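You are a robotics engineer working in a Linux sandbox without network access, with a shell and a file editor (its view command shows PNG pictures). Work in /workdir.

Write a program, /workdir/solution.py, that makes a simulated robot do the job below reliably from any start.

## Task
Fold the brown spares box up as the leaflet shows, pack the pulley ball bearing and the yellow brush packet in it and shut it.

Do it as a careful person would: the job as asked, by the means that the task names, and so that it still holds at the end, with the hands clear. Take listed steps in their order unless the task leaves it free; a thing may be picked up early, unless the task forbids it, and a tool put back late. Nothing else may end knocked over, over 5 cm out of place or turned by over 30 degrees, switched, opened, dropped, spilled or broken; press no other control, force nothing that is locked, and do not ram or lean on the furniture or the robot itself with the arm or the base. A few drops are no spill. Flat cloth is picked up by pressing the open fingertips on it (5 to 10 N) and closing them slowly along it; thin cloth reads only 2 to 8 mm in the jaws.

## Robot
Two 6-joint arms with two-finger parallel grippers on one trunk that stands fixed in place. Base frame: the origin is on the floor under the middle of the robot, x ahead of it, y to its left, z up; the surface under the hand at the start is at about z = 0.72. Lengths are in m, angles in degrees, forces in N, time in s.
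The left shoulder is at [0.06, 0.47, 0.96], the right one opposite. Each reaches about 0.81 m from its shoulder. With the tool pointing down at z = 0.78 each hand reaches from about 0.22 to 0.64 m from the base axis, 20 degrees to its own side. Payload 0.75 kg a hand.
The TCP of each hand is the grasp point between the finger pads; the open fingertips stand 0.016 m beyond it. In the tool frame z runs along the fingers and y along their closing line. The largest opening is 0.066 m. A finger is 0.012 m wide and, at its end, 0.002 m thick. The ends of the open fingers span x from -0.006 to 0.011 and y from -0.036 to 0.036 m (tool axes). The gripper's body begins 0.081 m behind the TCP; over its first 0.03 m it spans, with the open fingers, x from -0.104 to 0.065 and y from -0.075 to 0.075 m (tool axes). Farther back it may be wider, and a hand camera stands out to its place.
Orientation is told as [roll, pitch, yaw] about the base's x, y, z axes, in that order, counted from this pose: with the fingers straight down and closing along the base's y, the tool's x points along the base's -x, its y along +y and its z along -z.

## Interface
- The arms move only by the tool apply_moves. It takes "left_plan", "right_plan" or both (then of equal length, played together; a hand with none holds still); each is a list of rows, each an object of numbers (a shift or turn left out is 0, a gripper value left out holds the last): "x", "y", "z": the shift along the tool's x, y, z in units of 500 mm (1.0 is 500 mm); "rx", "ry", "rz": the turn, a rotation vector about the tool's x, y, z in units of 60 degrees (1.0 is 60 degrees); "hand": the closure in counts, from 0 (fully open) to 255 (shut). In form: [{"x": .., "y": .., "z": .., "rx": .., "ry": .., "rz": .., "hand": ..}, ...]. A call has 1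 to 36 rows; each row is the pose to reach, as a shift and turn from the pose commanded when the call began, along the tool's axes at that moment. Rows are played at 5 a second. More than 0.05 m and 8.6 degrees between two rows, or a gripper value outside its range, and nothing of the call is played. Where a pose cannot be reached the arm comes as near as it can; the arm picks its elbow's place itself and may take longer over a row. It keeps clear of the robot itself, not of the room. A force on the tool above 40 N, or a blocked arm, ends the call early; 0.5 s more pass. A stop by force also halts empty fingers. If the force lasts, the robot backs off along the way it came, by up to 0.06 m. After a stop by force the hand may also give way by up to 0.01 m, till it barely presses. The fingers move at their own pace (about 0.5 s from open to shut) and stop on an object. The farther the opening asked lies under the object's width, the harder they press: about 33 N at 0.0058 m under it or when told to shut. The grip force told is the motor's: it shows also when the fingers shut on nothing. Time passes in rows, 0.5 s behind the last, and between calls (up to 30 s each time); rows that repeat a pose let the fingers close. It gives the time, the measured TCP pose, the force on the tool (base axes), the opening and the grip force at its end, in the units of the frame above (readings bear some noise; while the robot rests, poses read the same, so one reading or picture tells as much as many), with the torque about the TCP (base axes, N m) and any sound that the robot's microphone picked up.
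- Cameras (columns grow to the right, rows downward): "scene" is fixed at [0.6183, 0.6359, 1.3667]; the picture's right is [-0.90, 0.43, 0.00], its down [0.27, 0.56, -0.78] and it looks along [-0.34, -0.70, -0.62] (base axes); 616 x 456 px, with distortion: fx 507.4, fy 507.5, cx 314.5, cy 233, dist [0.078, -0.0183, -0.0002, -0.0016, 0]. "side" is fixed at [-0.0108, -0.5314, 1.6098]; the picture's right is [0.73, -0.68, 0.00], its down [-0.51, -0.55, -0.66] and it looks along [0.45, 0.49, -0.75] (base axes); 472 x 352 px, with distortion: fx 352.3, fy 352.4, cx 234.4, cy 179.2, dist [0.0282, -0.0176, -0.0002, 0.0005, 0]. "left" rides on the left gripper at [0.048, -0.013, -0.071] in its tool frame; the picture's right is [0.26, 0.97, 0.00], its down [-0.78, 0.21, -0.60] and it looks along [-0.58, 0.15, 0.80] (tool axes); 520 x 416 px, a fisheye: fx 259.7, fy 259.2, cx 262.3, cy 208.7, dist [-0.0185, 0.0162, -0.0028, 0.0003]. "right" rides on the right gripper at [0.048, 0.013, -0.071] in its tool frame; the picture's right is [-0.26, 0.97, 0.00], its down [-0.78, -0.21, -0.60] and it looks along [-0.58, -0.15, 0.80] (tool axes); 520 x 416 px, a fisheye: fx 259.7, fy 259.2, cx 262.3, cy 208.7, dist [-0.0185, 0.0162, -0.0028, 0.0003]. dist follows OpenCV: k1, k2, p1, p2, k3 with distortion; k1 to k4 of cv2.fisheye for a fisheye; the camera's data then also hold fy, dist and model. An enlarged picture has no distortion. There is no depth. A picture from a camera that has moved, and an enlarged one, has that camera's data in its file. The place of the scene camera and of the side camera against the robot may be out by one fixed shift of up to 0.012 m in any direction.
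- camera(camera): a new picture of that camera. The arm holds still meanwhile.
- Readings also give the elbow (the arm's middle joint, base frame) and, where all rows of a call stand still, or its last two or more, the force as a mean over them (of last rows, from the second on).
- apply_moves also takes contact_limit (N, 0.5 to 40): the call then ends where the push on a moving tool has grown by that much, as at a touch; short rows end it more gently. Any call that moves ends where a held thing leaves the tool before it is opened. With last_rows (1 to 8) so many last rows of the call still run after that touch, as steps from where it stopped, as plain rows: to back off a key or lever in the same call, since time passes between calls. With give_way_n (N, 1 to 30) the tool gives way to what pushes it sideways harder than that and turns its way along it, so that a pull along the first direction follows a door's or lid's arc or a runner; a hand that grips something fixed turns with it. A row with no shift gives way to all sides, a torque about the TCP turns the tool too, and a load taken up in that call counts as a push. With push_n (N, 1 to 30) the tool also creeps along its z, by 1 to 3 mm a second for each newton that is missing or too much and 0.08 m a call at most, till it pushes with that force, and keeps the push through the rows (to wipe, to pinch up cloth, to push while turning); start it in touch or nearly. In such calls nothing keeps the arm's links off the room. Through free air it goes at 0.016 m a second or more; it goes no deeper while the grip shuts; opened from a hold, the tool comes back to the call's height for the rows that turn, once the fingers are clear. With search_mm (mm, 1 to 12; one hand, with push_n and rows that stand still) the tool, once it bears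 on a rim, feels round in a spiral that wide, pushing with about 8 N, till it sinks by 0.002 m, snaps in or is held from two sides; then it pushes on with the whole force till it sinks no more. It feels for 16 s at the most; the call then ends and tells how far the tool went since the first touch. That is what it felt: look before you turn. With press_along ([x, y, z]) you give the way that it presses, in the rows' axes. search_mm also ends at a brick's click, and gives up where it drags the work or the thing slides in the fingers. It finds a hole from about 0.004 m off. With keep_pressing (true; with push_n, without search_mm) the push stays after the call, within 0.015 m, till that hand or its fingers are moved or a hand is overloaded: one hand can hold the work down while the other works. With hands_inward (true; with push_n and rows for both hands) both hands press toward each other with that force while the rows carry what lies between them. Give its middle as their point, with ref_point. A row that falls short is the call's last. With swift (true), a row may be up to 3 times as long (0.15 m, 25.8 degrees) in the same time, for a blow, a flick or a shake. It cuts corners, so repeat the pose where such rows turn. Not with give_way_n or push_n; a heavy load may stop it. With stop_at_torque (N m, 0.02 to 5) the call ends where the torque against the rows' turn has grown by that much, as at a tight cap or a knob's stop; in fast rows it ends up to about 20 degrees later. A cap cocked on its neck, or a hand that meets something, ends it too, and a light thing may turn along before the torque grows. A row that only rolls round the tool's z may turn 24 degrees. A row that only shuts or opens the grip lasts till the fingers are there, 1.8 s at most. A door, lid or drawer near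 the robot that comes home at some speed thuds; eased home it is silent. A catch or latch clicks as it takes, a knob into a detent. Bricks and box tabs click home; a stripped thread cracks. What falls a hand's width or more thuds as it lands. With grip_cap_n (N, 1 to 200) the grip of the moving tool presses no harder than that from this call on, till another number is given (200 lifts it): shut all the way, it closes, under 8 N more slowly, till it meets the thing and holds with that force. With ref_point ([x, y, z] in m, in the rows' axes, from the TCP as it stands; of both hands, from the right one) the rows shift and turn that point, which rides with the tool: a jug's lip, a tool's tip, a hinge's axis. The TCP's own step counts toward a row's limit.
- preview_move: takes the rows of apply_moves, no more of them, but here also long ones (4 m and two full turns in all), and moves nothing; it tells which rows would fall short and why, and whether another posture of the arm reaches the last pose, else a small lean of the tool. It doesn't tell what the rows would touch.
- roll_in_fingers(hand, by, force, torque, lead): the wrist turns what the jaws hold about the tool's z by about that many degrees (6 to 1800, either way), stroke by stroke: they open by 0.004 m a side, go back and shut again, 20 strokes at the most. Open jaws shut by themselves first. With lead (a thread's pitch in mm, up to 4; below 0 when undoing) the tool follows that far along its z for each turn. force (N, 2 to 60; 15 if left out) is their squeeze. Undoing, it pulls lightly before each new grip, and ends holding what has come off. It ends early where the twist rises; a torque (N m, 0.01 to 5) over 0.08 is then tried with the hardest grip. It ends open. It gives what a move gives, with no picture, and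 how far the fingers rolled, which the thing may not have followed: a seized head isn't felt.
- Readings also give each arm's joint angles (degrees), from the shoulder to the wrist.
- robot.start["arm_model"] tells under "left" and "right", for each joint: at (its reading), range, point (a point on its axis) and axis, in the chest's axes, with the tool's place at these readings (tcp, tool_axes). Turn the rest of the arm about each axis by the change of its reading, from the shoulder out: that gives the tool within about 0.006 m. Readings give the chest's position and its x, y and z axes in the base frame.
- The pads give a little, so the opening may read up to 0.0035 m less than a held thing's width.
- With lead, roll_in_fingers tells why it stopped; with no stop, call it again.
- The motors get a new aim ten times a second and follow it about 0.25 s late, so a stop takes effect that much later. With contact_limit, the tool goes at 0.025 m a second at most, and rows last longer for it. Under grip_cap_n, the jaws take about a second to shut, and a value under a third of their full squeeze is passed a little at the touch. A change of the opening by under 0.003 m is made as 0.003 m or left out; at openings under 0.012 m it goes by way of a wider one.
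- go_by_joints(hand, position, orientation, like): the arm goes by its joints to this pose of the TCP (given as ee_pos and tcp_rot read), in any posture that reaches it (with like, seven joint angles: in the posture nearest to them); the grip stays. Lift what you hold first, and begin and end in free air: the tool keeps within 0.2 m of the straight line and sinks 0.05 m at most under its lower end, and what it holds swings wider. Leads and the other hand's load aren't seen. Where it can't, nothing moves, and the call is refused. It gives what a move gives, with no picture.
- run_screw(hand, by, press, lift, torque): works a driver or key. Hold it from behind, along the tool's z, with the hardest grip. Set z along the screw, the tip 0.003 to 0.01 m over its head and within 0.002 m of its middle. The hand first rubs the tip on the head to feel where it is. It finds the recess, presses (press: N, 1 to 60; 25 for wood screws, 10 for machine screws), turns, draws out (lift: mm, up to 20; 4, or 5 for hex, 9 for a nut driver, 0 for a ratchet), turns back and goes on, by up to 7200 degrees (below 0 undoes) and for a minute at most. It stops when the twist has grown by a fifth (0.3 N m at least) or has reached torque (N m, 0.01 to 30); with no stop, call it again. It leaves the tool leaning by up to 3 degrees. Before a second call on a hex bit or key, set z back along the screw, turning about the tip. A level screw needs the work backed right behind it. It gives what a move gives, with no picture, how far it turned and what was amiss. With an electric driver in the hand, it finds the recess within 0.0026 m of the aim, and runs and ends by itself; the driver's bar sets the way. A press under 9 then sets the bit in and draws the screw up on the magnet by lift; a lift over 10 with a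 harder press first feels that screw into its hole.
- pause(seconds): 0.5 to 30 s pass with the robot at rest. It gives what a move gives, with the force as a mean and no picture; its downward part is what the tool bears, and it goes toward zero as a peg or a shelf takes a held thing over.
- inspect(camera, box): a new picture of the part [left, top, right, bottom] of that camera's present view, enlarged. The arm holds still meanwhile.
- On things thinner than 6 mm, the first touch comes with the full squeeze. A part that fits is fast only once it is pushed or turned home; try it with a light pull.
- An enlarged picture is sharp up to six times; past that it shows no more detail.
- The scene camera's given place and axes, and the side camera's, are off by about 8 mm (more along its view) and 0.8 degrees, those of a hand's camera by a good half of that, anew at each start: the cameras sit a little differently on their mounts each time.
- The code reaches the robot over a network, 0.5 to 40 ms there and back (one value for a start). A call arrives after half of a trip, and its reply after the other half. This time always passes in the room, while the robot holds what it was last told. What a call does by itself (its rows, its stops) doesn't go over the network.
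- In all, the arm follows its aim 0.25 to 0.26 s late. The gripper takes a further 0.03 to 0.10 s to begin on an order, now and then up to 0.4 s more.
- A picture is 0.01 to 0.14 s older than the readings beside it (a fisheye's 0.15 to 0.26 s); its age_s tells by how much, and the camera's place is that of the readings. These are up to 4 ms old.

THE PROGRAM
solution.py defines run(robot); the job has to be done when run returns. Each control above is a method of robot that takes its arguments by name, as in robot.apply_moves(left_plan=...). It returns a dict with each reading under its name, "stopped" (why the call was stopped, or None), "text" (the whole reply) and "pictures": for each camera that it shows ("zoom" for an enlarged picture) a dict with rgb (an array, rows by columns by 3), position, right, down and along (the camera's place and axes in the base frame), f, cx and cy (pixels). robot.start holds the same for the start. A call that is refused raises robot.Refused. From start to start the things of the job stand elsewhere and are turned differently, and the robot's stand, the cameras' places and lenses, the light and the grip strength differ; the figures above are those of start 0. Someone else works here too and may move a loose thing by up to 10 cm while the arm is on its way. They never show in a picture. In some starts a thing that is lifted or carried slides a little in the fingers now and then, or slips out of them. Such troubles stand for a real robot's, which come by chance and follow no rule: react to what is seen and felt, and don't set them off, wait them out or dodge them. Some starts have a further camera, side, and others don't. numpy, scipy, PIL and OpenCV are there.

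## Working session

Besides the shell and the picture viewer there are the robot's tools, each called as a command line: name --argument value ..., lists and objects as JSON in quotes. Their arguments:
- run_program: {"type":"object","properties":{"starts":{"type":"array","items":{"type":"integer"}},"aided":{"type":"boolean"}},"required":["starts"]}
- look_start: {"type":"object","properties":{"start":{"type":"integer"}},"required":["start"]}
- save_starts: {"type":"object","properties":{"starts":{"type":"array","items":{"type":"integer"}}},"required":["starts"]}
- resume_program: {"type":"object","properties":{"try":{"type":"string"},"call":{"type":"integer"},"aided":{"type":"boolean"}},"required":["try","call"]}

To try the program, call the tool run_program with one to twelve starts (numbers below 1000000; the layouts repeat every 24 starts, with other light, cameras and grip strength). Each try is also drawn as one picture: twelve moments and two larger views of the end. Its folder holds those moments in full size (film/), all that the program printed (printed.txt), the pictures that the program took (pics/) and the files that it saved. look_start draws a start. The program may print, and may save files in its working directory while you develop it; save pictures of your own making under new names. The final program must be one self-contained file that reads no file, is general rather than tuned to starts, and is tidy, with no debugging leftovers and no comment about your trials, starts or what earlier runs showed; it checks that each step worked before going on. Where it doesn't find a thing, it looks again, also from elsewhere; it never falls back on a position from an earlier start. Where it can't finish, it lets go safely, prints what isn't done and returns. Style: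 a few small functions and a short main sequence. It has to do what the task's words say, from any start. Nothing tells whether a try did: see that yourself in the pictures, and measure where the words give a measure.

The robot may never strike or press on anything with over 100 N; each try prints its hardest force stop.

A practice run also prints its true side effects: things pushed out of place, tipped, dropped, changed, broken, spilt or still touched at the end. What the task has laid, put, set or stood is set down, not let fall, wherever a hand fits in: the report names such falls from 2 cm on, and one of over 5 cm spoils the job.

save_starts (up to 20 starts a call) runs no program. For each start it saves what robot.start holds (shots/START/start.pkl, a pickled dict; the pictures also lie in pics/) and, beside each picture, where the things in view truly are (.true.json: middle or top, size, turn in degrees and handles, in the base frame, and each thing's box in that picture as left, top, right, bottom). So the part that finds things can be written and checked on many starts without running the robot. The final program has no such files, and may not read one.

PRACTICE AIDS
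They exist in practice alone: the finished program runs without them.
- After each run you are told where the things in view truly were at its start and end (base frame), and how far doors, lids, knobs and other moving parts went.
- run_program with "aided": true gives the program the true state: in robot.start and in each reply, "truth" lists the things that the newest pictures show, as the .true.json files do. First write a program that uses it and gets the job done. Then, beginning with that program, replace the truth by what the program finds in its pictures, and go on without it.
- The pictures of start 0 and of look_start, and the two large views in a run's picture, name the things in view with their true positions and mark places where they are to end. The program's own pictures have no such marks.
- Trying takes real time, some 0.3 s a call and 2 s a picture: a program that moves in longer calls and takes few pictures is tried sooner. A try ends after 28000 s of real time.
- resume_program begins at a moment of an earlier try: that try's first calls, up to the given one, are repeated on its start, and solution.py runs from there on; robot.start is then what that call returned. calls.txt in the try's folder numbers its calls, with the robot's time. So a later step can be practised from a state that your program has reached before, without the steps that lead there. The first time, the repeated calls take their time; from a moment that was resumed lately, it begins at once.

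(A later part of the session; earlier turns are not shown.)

```bash
cd /workdir && wc -l src/*.py && cat build.sh && cat src/a_geom.py src/b_arm.py
```

```text
  105 src/a_geom.py
  239 src/b_arm.py
   87 src/c_blank.py
  272 src/d_vision.py
  124 src/e_job.py
  281 src/f_card.py
  140 src/g_lid.py
   72 src/h_things.py
   82 src/i_main.py
 1402 total
#!/bin/bash
# build.sh final | build.sh LAST [RUN STEP [exp.py]]
cd /workdir; cat src/*.py > solution.py
[ "$1" = final ] && exit
{ echo; echo "LAST=$1"; [ -n "$2" ] && echo "RESUME=('$2',$3)" || echo "RESUME=None"; cat dev/dbg.py dev/harness.py $4; } >> solution.py
"""Fold the spares box as the leaflet shows, pack the bearing and the packet, shut the lid.

Lengths are in mm, angles in degrees, forces in N; poses are 4x4 matrices.
The box frame has its origin on the table under the middle of the floor panel,
x towards the lid and y to the left.
"""
import re
from collections import namedtuple
from itertools import product

import cv2
import numpy as np
from scipy.ndimage import binary_opening, distance_transform_edt, gaussian_filter1d, map_coordinates, maximum_filter1d
from scipy.optimize import least_squares
from scipy.spatial.transform import Rotation

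X, Y, Z = np.eye(3)
DOWN = np.diag([-1.0, 1.0, -1.0])
TABLE = 720.0


class Trouble(Exception):
    """A step did not go as planned."""


# ---------------------------------------------------------------- geometry

def unit(v):
    return np.asarray(v, float) / np.linalg.norm(v)


def rot(axis, angle=1.0):
    return cv2.Rodrigues(np.asarray(axis, float) * np.radians(angle))[0]


def rotvec(R):
    return np.degrees(Rotation.from_matrix(R).as_rotvec())


def pose(position=(0, 0, 0), R=np.eye(3)):
    T = np.eye(4)
    T[:3, :3], T[:3, 3] = R, position
    return T


def inv(T):
    return pose(-T[:3, :3].T @ T[:3, 3], T[:3, :3].T)


def apply(T, points):
    return np.asarray(points, float) @ T[:3, :3].T + T[:3, 3]


def about(point, axis, angle):
    R = rot(axis, angle)
    return pose(point - R @ point, R)


def nudged(T, d):
    """T shifted by d[:3] and turned about its own origin by the rotation vector d[3:]."""
    return pose(T[:3, 3] + d[:3], rot(d[3:]) @ T[:3, :3])


def gap(A, B):
    """The nudge that takes A to B."""
    return np.r_[B[:3, 3] - A[:3, 3], rotvec(B[:3, :3] @ A[:3, :3].T)]


def between(A, B, count):
    return [nudged(A, gap(A, B) * share) for share in np.linspace(0, 1, count)]


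def up(T, height):
    return nudged(T, np.r_[0, 0, height, 0, 0, 0])


def apart(A, B):
    """The distance between two poses, seen from above."""
    return np.linalg.norm((A - B)[:2, 3])


def heading(T):
    return np.degrees(np.arctan2(T[1, 0], T[0, 0]))


def on_table(x, y, turn=0):
    return pose([x, y, TABLE], rot(Z, turn))


def from_axes(position_m, axes):
    U, _, V = np.linalg.svd(np.array(axes).T)
    return pose(1000 * np.array(position_m), U @ V)


def leaning(towards, tilt, spin=0):
    """Tool orientation with the hand leaning by tilt towards a heading.

    With spin 0 or 180 the jaws close along that heading, with 90 or -90 across it."""
    return rot(Z, towards) @ rot(Y, tilt) @ rot(Z, spin - 90) @ DOWN


def arc(radius, angle):
    return radius * np.cos(np.radians(angle)), radius * np.sin(np.radians(angle))


# ---------------------------------------------------------------- arms

JOINTS = [0, 1, 3, 4, 5, 6]                           # the third reading is a dummy
STIFFNESS = np.array([45, 265, 227, 50, 90, 10.0])    # N m / rad
FRICTION = np.array([0.15, 0.82, 0.44, 0.15, 0.22, 0.18])  # lag of a moving joint, degrees
SAG = np.array([0, 2.3, 1.85, 0, 0, 0]) / 1000        # degrees per mm of lever to the wrist
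SINK = np.array([0, 0.55, 0.05, 0, 0, 0])             # how far the joints sink after a stop
WIDE = 66.0
FINGERTIP = np.array([2.0, 0, 16])
HAND_CORNERS = np.array([(x, y, z) for xs, ys, zs in (((-22, 22), (-75, 75), (-111, -81)),
                                                      ((-122, 65), (-25, 25), (-150, -90)))
                         for x in xs for y in ys for z in zs])
PLATFORM = 190, 835                                   # front and top of the robot's own deck
NO_FORCE = np.zeros(3)
PARK = np.array([25, -5, 110, 0, 75, 0.0])


class Arm:
    """One arm: its kinematics, its calibration and what it was last told."""

    def __init__(self, start, name):
        model = start["arm_model"][name]
        chest = from_axes(start["chest position"], start["chest axes"])
        self.name, self.side = name, 1 if name == "left" else -1
        self.zero = np.array(model["at"])[JOINTS]
        self.limits = np.array(model["range"])[JOINTS].T
        self.points = apply(chest, 1000 * np.array(model["point"])[JOINTS])
        self.axes = [chest[:3, :3] @ unit(model["axis"][j]) for j in JOINTS]
        self.tool = chest @ from_axes(model["tcp"], model["tool_axes"])
        self.offset = np.zeros(6)      # true joint angles less their readings
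        self.mount = np.eye(4)         # true camera pose in the frame of the reported one
        self.unsure = True             # of the pose that the motors hold
        self.read(start)
        self.camera = inv(self.reported) @ camera_pose(start["pictures"][name])
        self.reset(self.reported)

    def chain(self, q):
        """Tool pose, and point and axis of each joint, at the angles q."""
        T, points, axes = np.eye(4), [], []
        for point, axis, turn in zip(self.points, self.axes, q - self.zero):
            points.append(apply(T, point))
            axes.append(T[:3, :3] @ axis)
            T = T @ about(point, axis, turn)
        return T @ self.tool, np.array(points), np.array(axes)

    def forward(self, q):
        return self.chain(np.asarray(q, float))[0]

    def eye(self, readings):
        """The true pose of the hand's camera."""
        return self.forward(readings + self.offset) @ self.camera @ self.mount

    def solve(self, T, q):
        """Joint angles for the pose T, found from the guess q, and the miss in mm."""
        weight = np.array([1, 1, 1, 3.5, 3.5, 3.5])
        for _ in range(50):
            F, points, axes = self.chain(q)
            miss = gap(F, T) * weight
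            if np.linalg.norm(miss) < 0.02:
                break
            J = np.c_[np.radians(np.cross(axes, F[:3, 3] - points)), axes] * weight
            step = np.linalg.solve(J @ J.T + 0.003 * np.eye(6), J @ miss)
            q = np.clip(q + step * min(1, 20 / np.abs(step).max()), *self.limits)
        return q, np.linalg.norm(miss)

    def posture(self, T):
        """The least twisted joint angles that reach T, or None."""
        found = [self.solve(T, np.array([50.0, 35, 85, roll, pitch, spin]))
                 for roll, pitch in ((0, 45), (80, 45), (-80, 45), (0, -45)) for spin in (-90, 90)]
        found = [q for q, miss in found if miss < 0.5]
        return min(found, key=lambda q: 1.3 * abs(q[3]) + 0.3 * abs(q[5]) + 60 * (q[4] < 0), default=None)

    def ease(self, poses, room):
        """The least margin, in about degrees, that the arm keeps on its way through the poses.

        room is a map of the distance to whatever stands on the table."""
        q, margins = self.posture(poses[0]), []
        for T in poses if q is not None else ():
            q, miss = self.solve(T, q)
            x, _, z = (corners := apply(T, HAND_CORNERS)).T
            deck = np.maximum(x - PLATFORM[0], z - PLATFORM[1]).min()
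            clear = (read_map(room, corners) + 0.2 * (z - TABLE)).min()
            margins += [*(q - self.limits[0]), *(self.limits[1] - q), abs(q[4]) - 10, (q[2] - 40) / 2,
                        deck / 2, clear / 3, 50 - 50 * miss]
        return min(margins, default=-999)

    def read(self, reply):
        R = Rotation.from_euler("xyz", reply[self.name + "_tcp_rot"], degrees=True).as_matrix()
        self.reported = pose(1000 * np.array(reply[self.name + "_ee_pos"]), R @ DOWN)
        self.angles = np.array(reply[self.name + "_joint angles"])[JOINTS]
        self.opening = 1000 * reply[self.name + "_opening"]

    @property
    def pose(self):
        """Where the tool truly is."""
        return self.forward(self.angles + self.offset)

    def reset(self, sent):
        """Start planning afresh from the readings; sent is the pose that the motors hold."""
        self.sent, self.goal_q, self.goal = sent, self.angles + self.offset, self.pose
        self.drift, self.force, self.jaws = np.zeros(6), NO_FORCE, self.opening

    def command(self, q, force):
        """The pose to send so that the soft joints come to q while the fingertips exert force."""
        self.drift = np.clip(self.drift + (q - self.goal_q) / 0.12, -1, 1)
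        self.goal_q, self.force = q, force
        self.goal, points, axes = self.chain(q)
        torque = np.cross(axes, apply(self.goal, FINGERTIP) - points) @ force / 1000
        sag = SAG * (np.cross(axes, points[4] - points) @ -Z)
        give = np.degrees(torque / STIFFNESS) + FRICTION * self.drift - sag
        return self.forward(q - self.offset + give)

    def line(self, targets, force=NO_FORCE, step=20, turn=6, least=1):
        """Commands for straight moves through the targets, with the force ramped over the first."""
        commands = []
        for target in np.reshape(targets, (-1, 4, 4)):
            begin, force_before = self.goal, self.force
            d = gap(begin, target)
            n = int(max(least, np.ceil(np.linalg.norm(d[:3]) / step), np.ceil(np.linalg.norm(d[3:]) / turn)))
            for share in np.arange(1, n + 1) / n:
                q, miss = self.solve(nudged(begin, d * share), self.goal_q)
                if miss > 4:
                    raise Trouble(f"the {self.name} arm cannot reach {target[:3, 3].round()}")
                commands.append(self.command(q, force_before + (force - force_before) * share))
        return commands

    def raised(self, q, height):
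        """Joint angles like q, but with the tool at least at a height above the table."""
        T = self.forward(q)
        return self.solve(up(T, max(0, TABLE + height - T[2, 3])), q)[0]

    def swing(self, q):
        """Commands for a move through free air, straight in the joints."""
        begin, share = self.goal_q, np.linspace(0, 1, 9)
        path = [self.forward(begin + (q - begin) * s) for s in share]
        steps = np.array([gap(a, b) for a, b in zip(path, path[1:])]).reshape(-1, 2, 3)
        n = int(0.99 + max(8 * (np.linalg.norm(steps, axis=2) / [30, 6.5]).max(), np.abs(q - begin).max() / 10))
        return [self.command(begin + (q - begin) * (i + 1) / n, NO_FORCE) for i in range(n)]


def short_steps(begin, poses):
    """The poses, with more put in between wherever one row could not make the step."""
    rows = []
    for a, b in zip([begin, *poses], poses):
        d = gap(a, b)
        rows += between(a, b, 2 + int(max(np.linalg.norm(d[:3]) / 45, np.linalg.norm(d[3:]) / 8.3)))[1:]
    return rows


class Hands:
    """The two arms and the calls that move them."""

    def __init__(self, robot):
        self.robot, self.clicks = robot, 0
        self.left, self.right = self.arms = Arm(robot.start, "left"), Arm(robot.start, "right")

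    def other(self, arm):
        return self.left if arm is self.right else self.right

    def wait(self, seconds):
        if seconds:
            self.take(self.robot.pause(seconds=seconds))

    def take(self, reply):
        self.clicks += (reply.get("heard") or "").count("click")
        for arm in self.arms:
            arm.read(reply)
        return reply

    def jump(self, arm, q):
        """Go to the joint angles q with the robot's own planner; this also fixes the commanded pose."""
        T = arm.forward(q - arm.offset)
        rpy = Rotation.from_matrix(T[:3, :3] @ DOWN).as_euler("xyz", degrees=True)
        self.take(self.robot.go_by_joints(hand=arm.name, position=(T[:3, 3] / 1000).tolist(),
                                          orientation=rpy.tolist(), like=np.insert(q, 2, 0).tolist()))
        arm.reset(T)
        arm.unsure = False

    def play(self, commands, carrying=False, **options):
        """Play lists of commanded poses, given per arm, together."""
        while any(commands.values()):
            commands = {arm: short_steps(arm.sent, poses or [arm.sent]) for arm, poses in commands.items()}
            count, plans = min(36, max(map(len, commands.values()))), {}
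            for arm, poses in commands.items():
                poses += poses[-1:] * (count - len(poses))
                steps = [gap(np.eye(4), inv(arm.sent) @ T) / [500, 500, 500, 60, 60, 60] for T in poses[:count]]
                closure = float(np.clip(255 * (1 - arm.jaws / WIDE), 0, 255))
                plans[arm.name + "_plan"] = [dict(zip(("x", "y", "z", "rx", "ry", "rz"), s.tolist()), hand=closure)
                                             for s in steps]
                arm.sent = poses[count - 1]
            reply = self.take(self.robot.apply_moves(**plans, **options))
            stopped = reply["stopped"] or next((key for key in reply if "out of reach" in key), None)
            if stopped:
                count = int(re.search(r"row (\d+)|$", stopped)[1] or count) - 1
                for arm in self.arms:
                    commands.setdefault(arm, [arm.sent] * (count + 1))
                    arm.sent, arm.unsure = arm.forward(arm.angles - SINK), True
                if carrying or "left the tool" not in stopped:     # card may give way between the jaws
                    for arm in self.arms:
                        arm.reset(arm.sent)
                    raise Trouble(stopped)
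            commands = {arm: poses[count:] for arm, poses in commands.items()}

    def move(self, arm, targets, force=NO_FORCE, carrying=False, **pace):
        self.play({arm: arm.line(targets, force, **pace)}, carrying)

    def grip(self, arm, opening, cap=200):
        arm.jaws = opening
        self.play({arm: [arm.sent] * 4}, grip_cap_n=cap)

    def picture(self, arm):
        """A picture from the hand's camera, with the joint readings that go with it."""
        self.wait(0.5)
        picture = self.robot.camera(camera=arm.name)["pictures"][arm.name]
        readings = arm.solve(camera_pose(picture) @ inv(arm.camera), arm.angles)[0]
        return dict(without_fingers(picture, arm), arm=arm, readings=readings)

    def back_off(self):
        """Stop pushing, let go and draw both hands back from whatever they touch."""
        for arm in self.arms:
            arm.reset(arm.sent)
            arm.unsure = True
        for wider, back, lift in ((0, 0, 0), (20, 0, 0), (0, 25, 10), (0, 0, 40)):
            commands = {}
            for arm in self.arms:
                arm.jaws = min(WIDE, arm.jaws + wider * (arm.jaws > 0.6))
                q = arm.solve(up(arm.goal @ pose(-back * Z), lift), arm.goal_q)[0]
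                commands[arm] = arm.swing(q) + 2 * [arm.command(q, NO_FORCE)]
            try:
                self.play(commands)
            except (Trouble, self.robot.Refused) as trouble:
                print("While backing off:", trouble)


def fingertip_at(point, R, finger=0, opening=0):
    """Tool pose that puts a fingertip at point; finger is +1 or -1 for one jaw, 0 for the middle."""
    return pose(point - R @ (FINGERTIP + finger * opening / 2 * Y), R)
```

```bash
cd /workdir && cat src/c_blank.py src/d_vision.py
```

```text
# ---------------------------------------------------------------- the blank

HALF = 1.5   # half the card's thickness, and the height of the creases


def panel_table():
    """name: (parent, a point on the crease, crease axis, convex outline when flat)."""
    def across(u0, v0, u1, v1):
        return [(u0, v0), (u0, -v0), (u1, -v1), (u1, v1)]

    panels = {
        "floor": (None, (0, 0), X, across(-61.5, 81.5, 61.5, 81.5)),
        "front": ("floor", (-61.5, 0), Y, across(-100.6, 82.9, -61.5, 82.9)),
        "rim": ("front", (-100.6, 0), Y, across(-107.4, 79, -100.6, 79)),
        "inner": ("rim", (-107.4, 0), Y, across(-144, 75.8, -107.4, 78.6)),
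        "back": ("floor", (61.5, 0), -Y, across(61.5, 81.5, 100.6, 81.5)),
        "lid": ("back", (100.6, 0), -Y, across(100.6, 78.2, 213.5, 78.2)),
        "flap": ("lid", (213.5, 0), -Y, across(213.5, 72.7, 244.5, 60.8))}
    for s, side in ((1, "left "), (-1, "right ")):
        for name, parent, (u, v), axis, outline in (
                ("side", "floor", (0, 81.5), s * X, [(-58.5, 120.6), (-58.5, 81.5), (58.5, 81.5), (58.5, 120.6)]),
                ("front ear", side + "side", (-58.2, 0), Y,
                 [(-108.2, 108.4), (-108.2, 84.8), (-58.2, 84.8), (-58.2, 118.7), (-88.1, 118.7)]),
                ("back ear", side + "side", (58.2, 0), -Y,
                 [(58.2, 119), (58.2, 85.3), (104.2, 85.3), (104.2, 109), (84.3, 119)]),
                ("wing", "lid", (0, 77), s * X, [(106.6, 77), (207, 77), (194.9, 108.6), (140.8, 108.6),
                                                 (128.7, 102.3), (118.7, 95.7), (111.8, 89.4), (107.8, 83.5)]),
                ("tab", "inner", (0, 0), Y, [(-146.8, 60.3), (-146.8, 29.5), (-144, 27.5), (-144, 62.1)])):
            panels[side + name] = (parent, (u, s * v), axis, [(a, s * b) for a, b in outline[::s]])
    return panels


PANELS = panel_table()
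CORNERS = np.array([[(u, v, HALF) for u, v in (outline + outline[-1:] * 4)[:8]] for *_, outline in PANELS.values()])


def panel_frames(angles):
    """Pose of every panel in the box frame, for crease angles given by name."""
    frames = {None: np.eye(4)}
    for name, (parent, point, axis, _) in PANELS.items():
        angle = angles.get(name, 0)
        frames[name] = frames[parent] @ about(np.array([*point, HALF]), axis, angle) if angle else frames[parent]
    return np.array([frames[name] for name in PANELS])


def outlines():
    """Points along the outlines (panel, place, direction, outward normal) and each panel's half planes."""
    samples, planes = [], []
    for index, (_, _, _, outline) in enumerate(PANELS.values()):
        corners = np.array(outline)
        edges = np.roll(corners, -1, 0) - corners
        lengths = np.linalg.norm(edges, axis=1)
        along = edges / lengths[:, None]
        outward = np.c_[along[:, 1], -along[:, 0]]
        planes.append((outward, (outward * corners).sum(1)))
        for corner, edge, count, a, o in zip(corners, edges, (lengths / 5).astype(int), along, outward):
            samples += [[index, *(corner + edge * (k + 0.5) / count), HALF, *a, 0, *o, 0] for k in range(count)]
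    samples = np.array(samples)
    return samples[:, 0].astype(int), samples[:, 1:4], samples[:, 4:7], samples[:, 7:], planes


OWNER, SPOTS, ALONG, OUTWARD, PLANES = outlines()


def placed(frames, points):
    return np.einsum("nij,nj->ni", frames[:, :3, :3], points) + frames[:, :3, 3]


def blank_shape(box, angles):
    """The corners of every panel."""
    frames = box @ panel_frames(angles)
    return np.einsum("nij,nkj->nki", frames[:, :3, :3], CORNERS) + frames[:, None, :3, 3]


def first_hit(frames, eye, points, grow=0.0):
    """The share of the way from eye to each point at which the ray first meets card (inf if never)."""
    share = np.full(len(points), np.inf)
    for frame, (normals, limits) in zip(frames, PLANES):
        local = inv(frame)
        origin = apply(local, eye)
        rays = apply(local, points) - origin
        t = (HALF + np.sign(origin[2] - HALF) * HALF - origin[2]) / (rays[:, 2] + 1e-9)
        inside = ((origin[:2] + t[:, None] * rays[:, :2]) @ normals.T <= limits + grow).all(1)
        share = np.where(inside & (t > 0), np.minimum(share, t), share)
    return share


# ---------------------------------------------------------------- seeing

CELL = 2.0
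GRID = np.stack(np.meshgrid(np.arange(100, 900, CELL), np.arange(-600, 600, CELL), [TABLE]), -1)[:, :, 0]
TALL = 22                    # height of the bearing and of the packet
SEAL_RADIUS = 22
PACKET_CORNERS = np.array([[(x, y, z) for x, y in ((28, 19), (-28, 19), (-28, -19), (28, -19))] for z in (0, TALL)])
PACKET_FACES = np.array([PACKET_CORNERS[1]] + [PACKET_CORNERS[[0, 0, 1, 1], [k - 1, k, k, k - 1]] for k in range(4)])


def camera_pose(picture):
    return from_axes(picture["position"], [picture["right"], picture["down"], picture["along"]])


def project(picture, camera, points):
    """Pixels of points in a hand camera's fisheye picture."""
    p = apply(inv(camera), points)
    radius = np.hypot(p[..., 0], p[..., 1]) + 1e-9
    theta = np.minimum(np.arctan2(radius, p[..., 2]), 1.5)
    scale = theta * np.polyval([*picture["dist"][::-1], 1], theta ** 2) / radius
    return p[..., :2] * scale[..., None] * [picture["f"], picture["fy"]] + [picture["cx"], picture["cy"]]


def sample(image, pixels):
    return cv2.remap(image, pixels[..., 0].astype("f4"), pixels[..., 1].astype("f4"), cv2.INTER_LINEAR)


def cells(points):
    """Column and row of points in the maps of the table."""
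    return (points[..., :2] - GRID[0, 0, :2]) / CELL


def filled(polygons):
    """A map that is 1 inside convex polygons."""
    mask = np.zeros(GRID.shape[:2], "i1")
    for corners in np.rint(16 * cells(polygons)).astype("i4"):
        cv2.fillConvexPoly(mask, corners, 1, shift=4)
    return mask


def distance_to(mask):
    """A map of the distance to a region, below zero inside it."""
    return CELL * (distance_transform_edt(mask == 0) - distance_transform_edt(mask != 0))


def read_map(values, points):
    return map_coordinates(values, cells(np.reshape(points, (-1, 3))).T[::-1], order=0, mode="nearest")


def overhead(picture, height=0):
    """The picture's red, green and blue as maps of the level at a height above the table."""
    return sample(picture["rgb"], project(picture, picture["pose"], GRID + height * Z)).transpose(2, 0, 1)


def without_fingers(picture, arm):
    """The picture with the hand's own fingers blacked out."""
    rgb = picture["rgb"].copy()
    for side in (1, -1):
        finger = np.array([(x, side * (arm.opening / 2 + y), 18 - d) for d in range(0, 90, 8)
                           for x in (-6 - 0.32 * d, min(9 + 0.3 * d, 28)) for y in (0.08 * d - 2, 4 + 0.36 * d)])
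        cv2.fillConvexPoly(rgb, cv2.convexHull(project(picture, arm.camera @ arm.mount, finger).astype("i4")), 0)
    return dict(picture, rgb=rgb)


def sorted_out(picture):
    """The picture in units of the table's colour, with maps of bare table, white paper, card and yellow."""
    picture = dict(picture, pose=picture["arm"].eye(picture["readings"]))
    colours = overhead(picture)
    bluish = (colours[2] > 1.05 * colours[0]) & (colours[2] > 60)
    if bluish.sum() < 500:
        raise Trouble("a picture does not show the table")
    table = np.median(colours[:, bluish], 1)
    red, green, blue = colours / table[:, None, None]
    cool, warm = red < 1.17 * blue, (red > 1.68 * blue) & (red > 0.55)
    yellow = warm & (green > 1.9 * blue)
    return dict(picture, rgb=(picture["rgb"] / table).astype("f4"), table=cool & (blue > 0.48),
                white=~cool & ~warm & (blue > 0.8), card=warm & ~yellow, yellow=yellow)


def table_top(pictures):
    """A map of the table, with all that lies on it."""
    seen = binary_opening(sum(p["table"] for p in pictures) > 1, iterations=10)
    if not seen.any():
        raise Trouble("the table is not to be seen")
    return filled(cv2.convexHull(GRID[seen, :2].astype("f4")).transpose(1, 0, 2)) > 0


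def seen_steeply(picture):
    """The part of the table that the camera looks down on by 30 degrees or more."""
    eye = picture["pose"][:3, 3]
    return np.linalg.norm(GRID - eye, axis=2) < 2 * (eye[2] - TABLE)


def silhouette(polygons, eye):
    """The part of the table that the polygons hide from the eye."""
    return filled(eye + (polygons - eye) * (eye[2] - TABLE) / np.maximum(eye[2] - polygons[..., 2:], 20))


def views_of(colour, pictures, top):
    """For each picture its eye and a map of votes: 1 for the colour, -1 for bare table."""
    return [(p["pose"][:3, 3], (p[colour] & top).astype("i1") - p["table"]) for p in pictures]


def agreement(polygons, views):
    return sum(cv2.sumElems(silhouette(polygons, eye) * votes)[0] for eye, votes in views)


def purity(polygons, views):
    """1 if a shape covers only its own colour, less as bare table shows through it."""
    return agreement(polygons, views) / (50 + agreement(polygons, [(eye, np.abs(votes)) for eye, votes in views]))


def climb(score, x, steps, finest=0.1):
    """The place of the best score near x, found by ever smaller steps along the rows of steps."""
    best, scale = score(x), 1.0
    while scale > finest:
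        before = best
        for step in np.r_[steps, -steps] * scale:
            while (value := score(x + step)) > best:
                best, x = value, x + step
        scale /= 1 if best > before else 2
    return x


def search(shape, views, size, turns):
    """The pose of a shape, looked for all over the table; shape gives polygons for a pose."""
    def score(x):
        return agreement(shape(on_table(*x)), views)

    heat = cv2.GaussianBlur(sum((votes > 0).astype("f4") for _, votes in views), (0, 0), size / 4 / CELL)
    middle = GRID.reshape(-1, 3)[heat.argmax()]
    starts = [np.r_[(middle - shape(on_table(0, 0, turn)).mean((0, 1)))[:2], turn] for turn in turns]
    steps = np.diag([size / 12, size / 12, 8])
    rough = max((climb(score, x, steps, 0.4) for x in starts), key=score)
    return on_table(*climb(score, rough, steps / 4))


def sight_packet(picture, top):
    """How clearly the picture shows the packet (about 1 is clear), and its pose."""
    [(eye, _)] = views = views_of("yellow", [picture], top)
    T = search(lambda T: apply(T, PACKET_FACES), views, 56, (0, 60, 120))
    return agreement(apply(T, PACKET_FACES), views) / (1 + silhouette(apply(T, PACKET_FACES), eye).sum()) / 0.8, T


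def sight_bearing(picture, top):
    """How clearly the picture shows the bearing's red seal (about 1 is clear), and its pose."""
    red, green, blue = overhead(picture, TALL)
    redness = np.minimum(red - green, red - 2 * green + blue) / (red + green + blue + 0.3)
    off_ring = CELL * np.hypot(*np.mgrid[-18:19, -18:19]) - SEAL_RADIUS
    narrow, wide = (np.exp(-(off_ring / width) ** 2) for width in (2.5, 9))
    response = cv2.filter2D(redness, -1, narrow / narrow.sum() - wide / wide.sum()) * top
    return response.max() / 0.04, on_table(*GRID[response >= 0.8 * response.max()].mean(0)[:2], 0)


def find_edges(picture, camera, angles, reach):
    """Match outline points to edges in the picture: their panels, places, pixel normals and pixels."""
    all_frames = panel_frames(angles)
    frames, eye, spots = all_frames[OWNER], camera[:3, 3], SPOTS.copy()
    view = eye - placed(frames, spots)
    distance = np.linalg.norm(view, axis=1)
    facing = (view * frames[:, :3, 2]).sum(1) / distance
    spots[:, 2] += np.sign(facing) * HALF
    points = placed(frames, spots)
    pixels = project(picture, camera, points)
    tangent = project(picture, camera, placed(frames, spots + 0.1 * ALONG)) - pixels
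    normal = np.c_[-tangent[:, 1], tangent[:, 0]] / (np.linalg.norm(tangent, axis=1)[:, None] + 1e-9)
    per_mm = ((project(picture, camera, placed(frames, spots + OUTWARD)) - pixels) * normal).sum(1)
    normal *= np.sign(per_mm)[:, None]
    ok = (np.abs(facing) > 0.15) & (pixels > 6).all(1) & (pixels < np.array(picture["rgb"].shape[1::-1]) - 6).all(1)
    ok &= first_hit(all_frames, eye, points, 1) > 1 - 4 / distance
    for px in (1.5, 5):
        beyond = spots + OUTWARD * np.minimum(px / (np.abs(per_mm) + 1e-6), 15)[:, None]
        ok &= np.isinf(first_hit(all_frames, eye, placed(frames, beyond)))
    owner, spots, pixels, normal = OWNER[ok], spots[ok], pixels[ok], normal[ok]
    if not ok.any():
        return owner, spots, normal, pixels
    s = np.arange(-reach - 8, reach + 8.1, 0.5)
    lines = pixels[:, None] + normal[:, None] * s[:, None]
    red, _, blue = sample(picture["rgb"], lines).transpose(2, 0, 1)
    card, table = red - blue, (red < 1.17 * blue) & (blue > 0.35)
    slope = -gaussian_filter1d(card, 1.6, axis=1, order=1)
    inside, outside = np.roll(card, 5, 1), np.roll(card, -5, 1)
    good = (inside > 0.15) & (outside < 0.4 * inside) & np.roll(maximum_filter1d(table, 9, axis=1), -9, 1)
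    good &= (np.abs(s) <= reach) & (slope == maximum_filter1d(slope, 3, axis=1)) & (slope > 0.05 * inside)
    score = np.where(good, slope / np.maximum(inside, 0.15) / (1 + np.abs(s) / reach), 0)
    rows, best = np.arange(len(score)), np.clip(score.argmax(1), 1, len(s) - 2)
    a, b, c = (slope[rows, best + k] for k in (-1, 0, 1))
    shift = s[best] + 0.25 * (a - c) / np.minimum(a - 2 * b + c, -1e-6)
    ok = score[rows, best] > 0
    return owner[ok], spots[ok], normal[ok], (pixels + normal * shift[:, None])[ok]


def edge_misses(picture, camera, frames, edges):
    owner, spots, normal, pixels = edges
    return ((project(picture, camera, placed(frames[owner], spots)) - pixels) * normal).sum(1)


def fit_edges(pictures, box, angles, camera_doubt=(0.6, 0.2), reaches=(8, 5, 3)):
    """Refine the box's pose and the bent creases' angles; also gives the edges that fit, per picture."""
    doubt = np.r_[4, 4, 2, np.tile(np.repeat(camera_doubt, 3), len(pictures)), np.full(len(angles), 5)]

    def state(x):
        move, nudges, turns = np.split(x * doubt, [3, 3 + 6 * len(pictures)])
        moved = nudged(box, np.r_[move[:2], 0, 0, 0, move[2]])
        cameras = [inv(moved) @ nudged(p["pose"], d) for p, d in zip(pictures, nudges.reshape(-1, 6))]
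        return moved, {name: angles[name] + turn for name, turn in zip(angles, turns)}, cameras

    def misses(x):
        _, now, cameras = state(x)
        frames = panel_frames(now)
        return [edge_misses(p, camera, frames, e) for p, camera, e in zip(pictures, cameras, edges)]

    x = np.zeros(len(doubt))
    for reach in reaches:
        _, now, cameras = state(x)
        edges = [find_edges(p, camera, now, reach) for p, camera in zip(pictures, cameras)]
        for scale in reach / np.array([3, 4.5, 6]):
            miss = np.concatenate(misses(x))
            J = np.array([(np.concatenate(misses(x + 1e-3 * e)) - miss) / 1e-3 for e in np.eye(len(x))])
            weight = 1 / (1 + (miss / scale) ** 2) ** 2 / (4 * scale ** 2 + 1)
            x = x - np.linalg.solve((J * weight) @ J.T + np.eye(len(x)), J @ (weight * miss) + x)
    return *state(x)[:2], [[part[np.abs(miss) < 1] for part in e] for e, miss in zip(edges, misses(x))]


def match_box(views, box, angles, changed=()):
    """From a guess, the pose and crease angles of the box; the changed creases may have any angle."""
    def score(x):
        now = {**angles, **dict(zip(changed, x[3:]))}
        return agreement(blank_shape(on_table(*x[:3]), now), views) - 0.3 * np.abs(x - guess)[3:].sum()

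    guess = np.r_[box[:2, 3], heading(box), [angles[name] for name in changed]]
    steps = np.diag(np.r_[4, 4, 2, np.full(len(changed), 8)])
    steps = np.r_[steps, np.diff(steps[3:], axis=0)]       # one crease up and the next down
    starts = [np.r_[guess[:3], bends] for bends in product(range(0, 120, 18), repeat=len(changed))]
    x = max((climb(score, x, steps, 0.2) for x in [guess] + sorted(starts, key=score)[-2:]), key=score)
    return on_table(*x[:3]), {**angles, **dict(zip(changed, x[3:]))}


def see_box(pictures, top, box, angles, changed):
    """The box's pose and crease angles, or None if no shape fits the pictures."""
    views = views_of("card", pictures, top)
    for lost in (False, True):
        if lost:
            box = search(lambda T: blank_shape(T, angles), views, 300, heading(box) + np.arange(-60, 61, 30))
        found, now, edges = fit_edges(pictures, *match_box(views, box, angles, changed))
        if purity(blank_shape(found, now), views) > 0.95 and sum(len(e[0]) for e in edges) > 40:
            return found, now


def calibrate(arms, shots, box):
    """Set the joint offsets and camera mounts from pictures of the flat blank and their edges.

    Gives the blank's pose and each picture's misfit in pixels."""
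    doubt = np.r_[np.tile([1, 1, 1, 2.5, 2.5, 2.5, 4, 4, 4, 0.6, 0.6, 0.6], 2), 30, 30, 10]
    flat = panel_frames({})

    def install(x):
        d = x * doubt
        for arm, part in zip(arms, (d[:12], d[12:24])):
            arm.offset, arm.mount = part[:6], nudged(np.eye(4), part[6:])
        return nudged(box, np.r_[d[24:26], 0, 0, 0, d[26]])

    def misses(x):
        into_box = inv(install(x))
        return [edge_misses(p, into_box @ p["arm"].eye(p["readings"]), flat, edges) for p, edges in shots]

    x = least_squares(lambda x: np.concatenate([m * 4 / np.sqrt(len(m)) for m in misses(x)] + [x]),
                      np.zeros(len(doubt)), method="lm", xtol=1e-3, ftol=1e-3).x
    misfits = [np.sqrt(np.mean(m ** 2)) for m in misses(x)]
    return install(x), misfits
```

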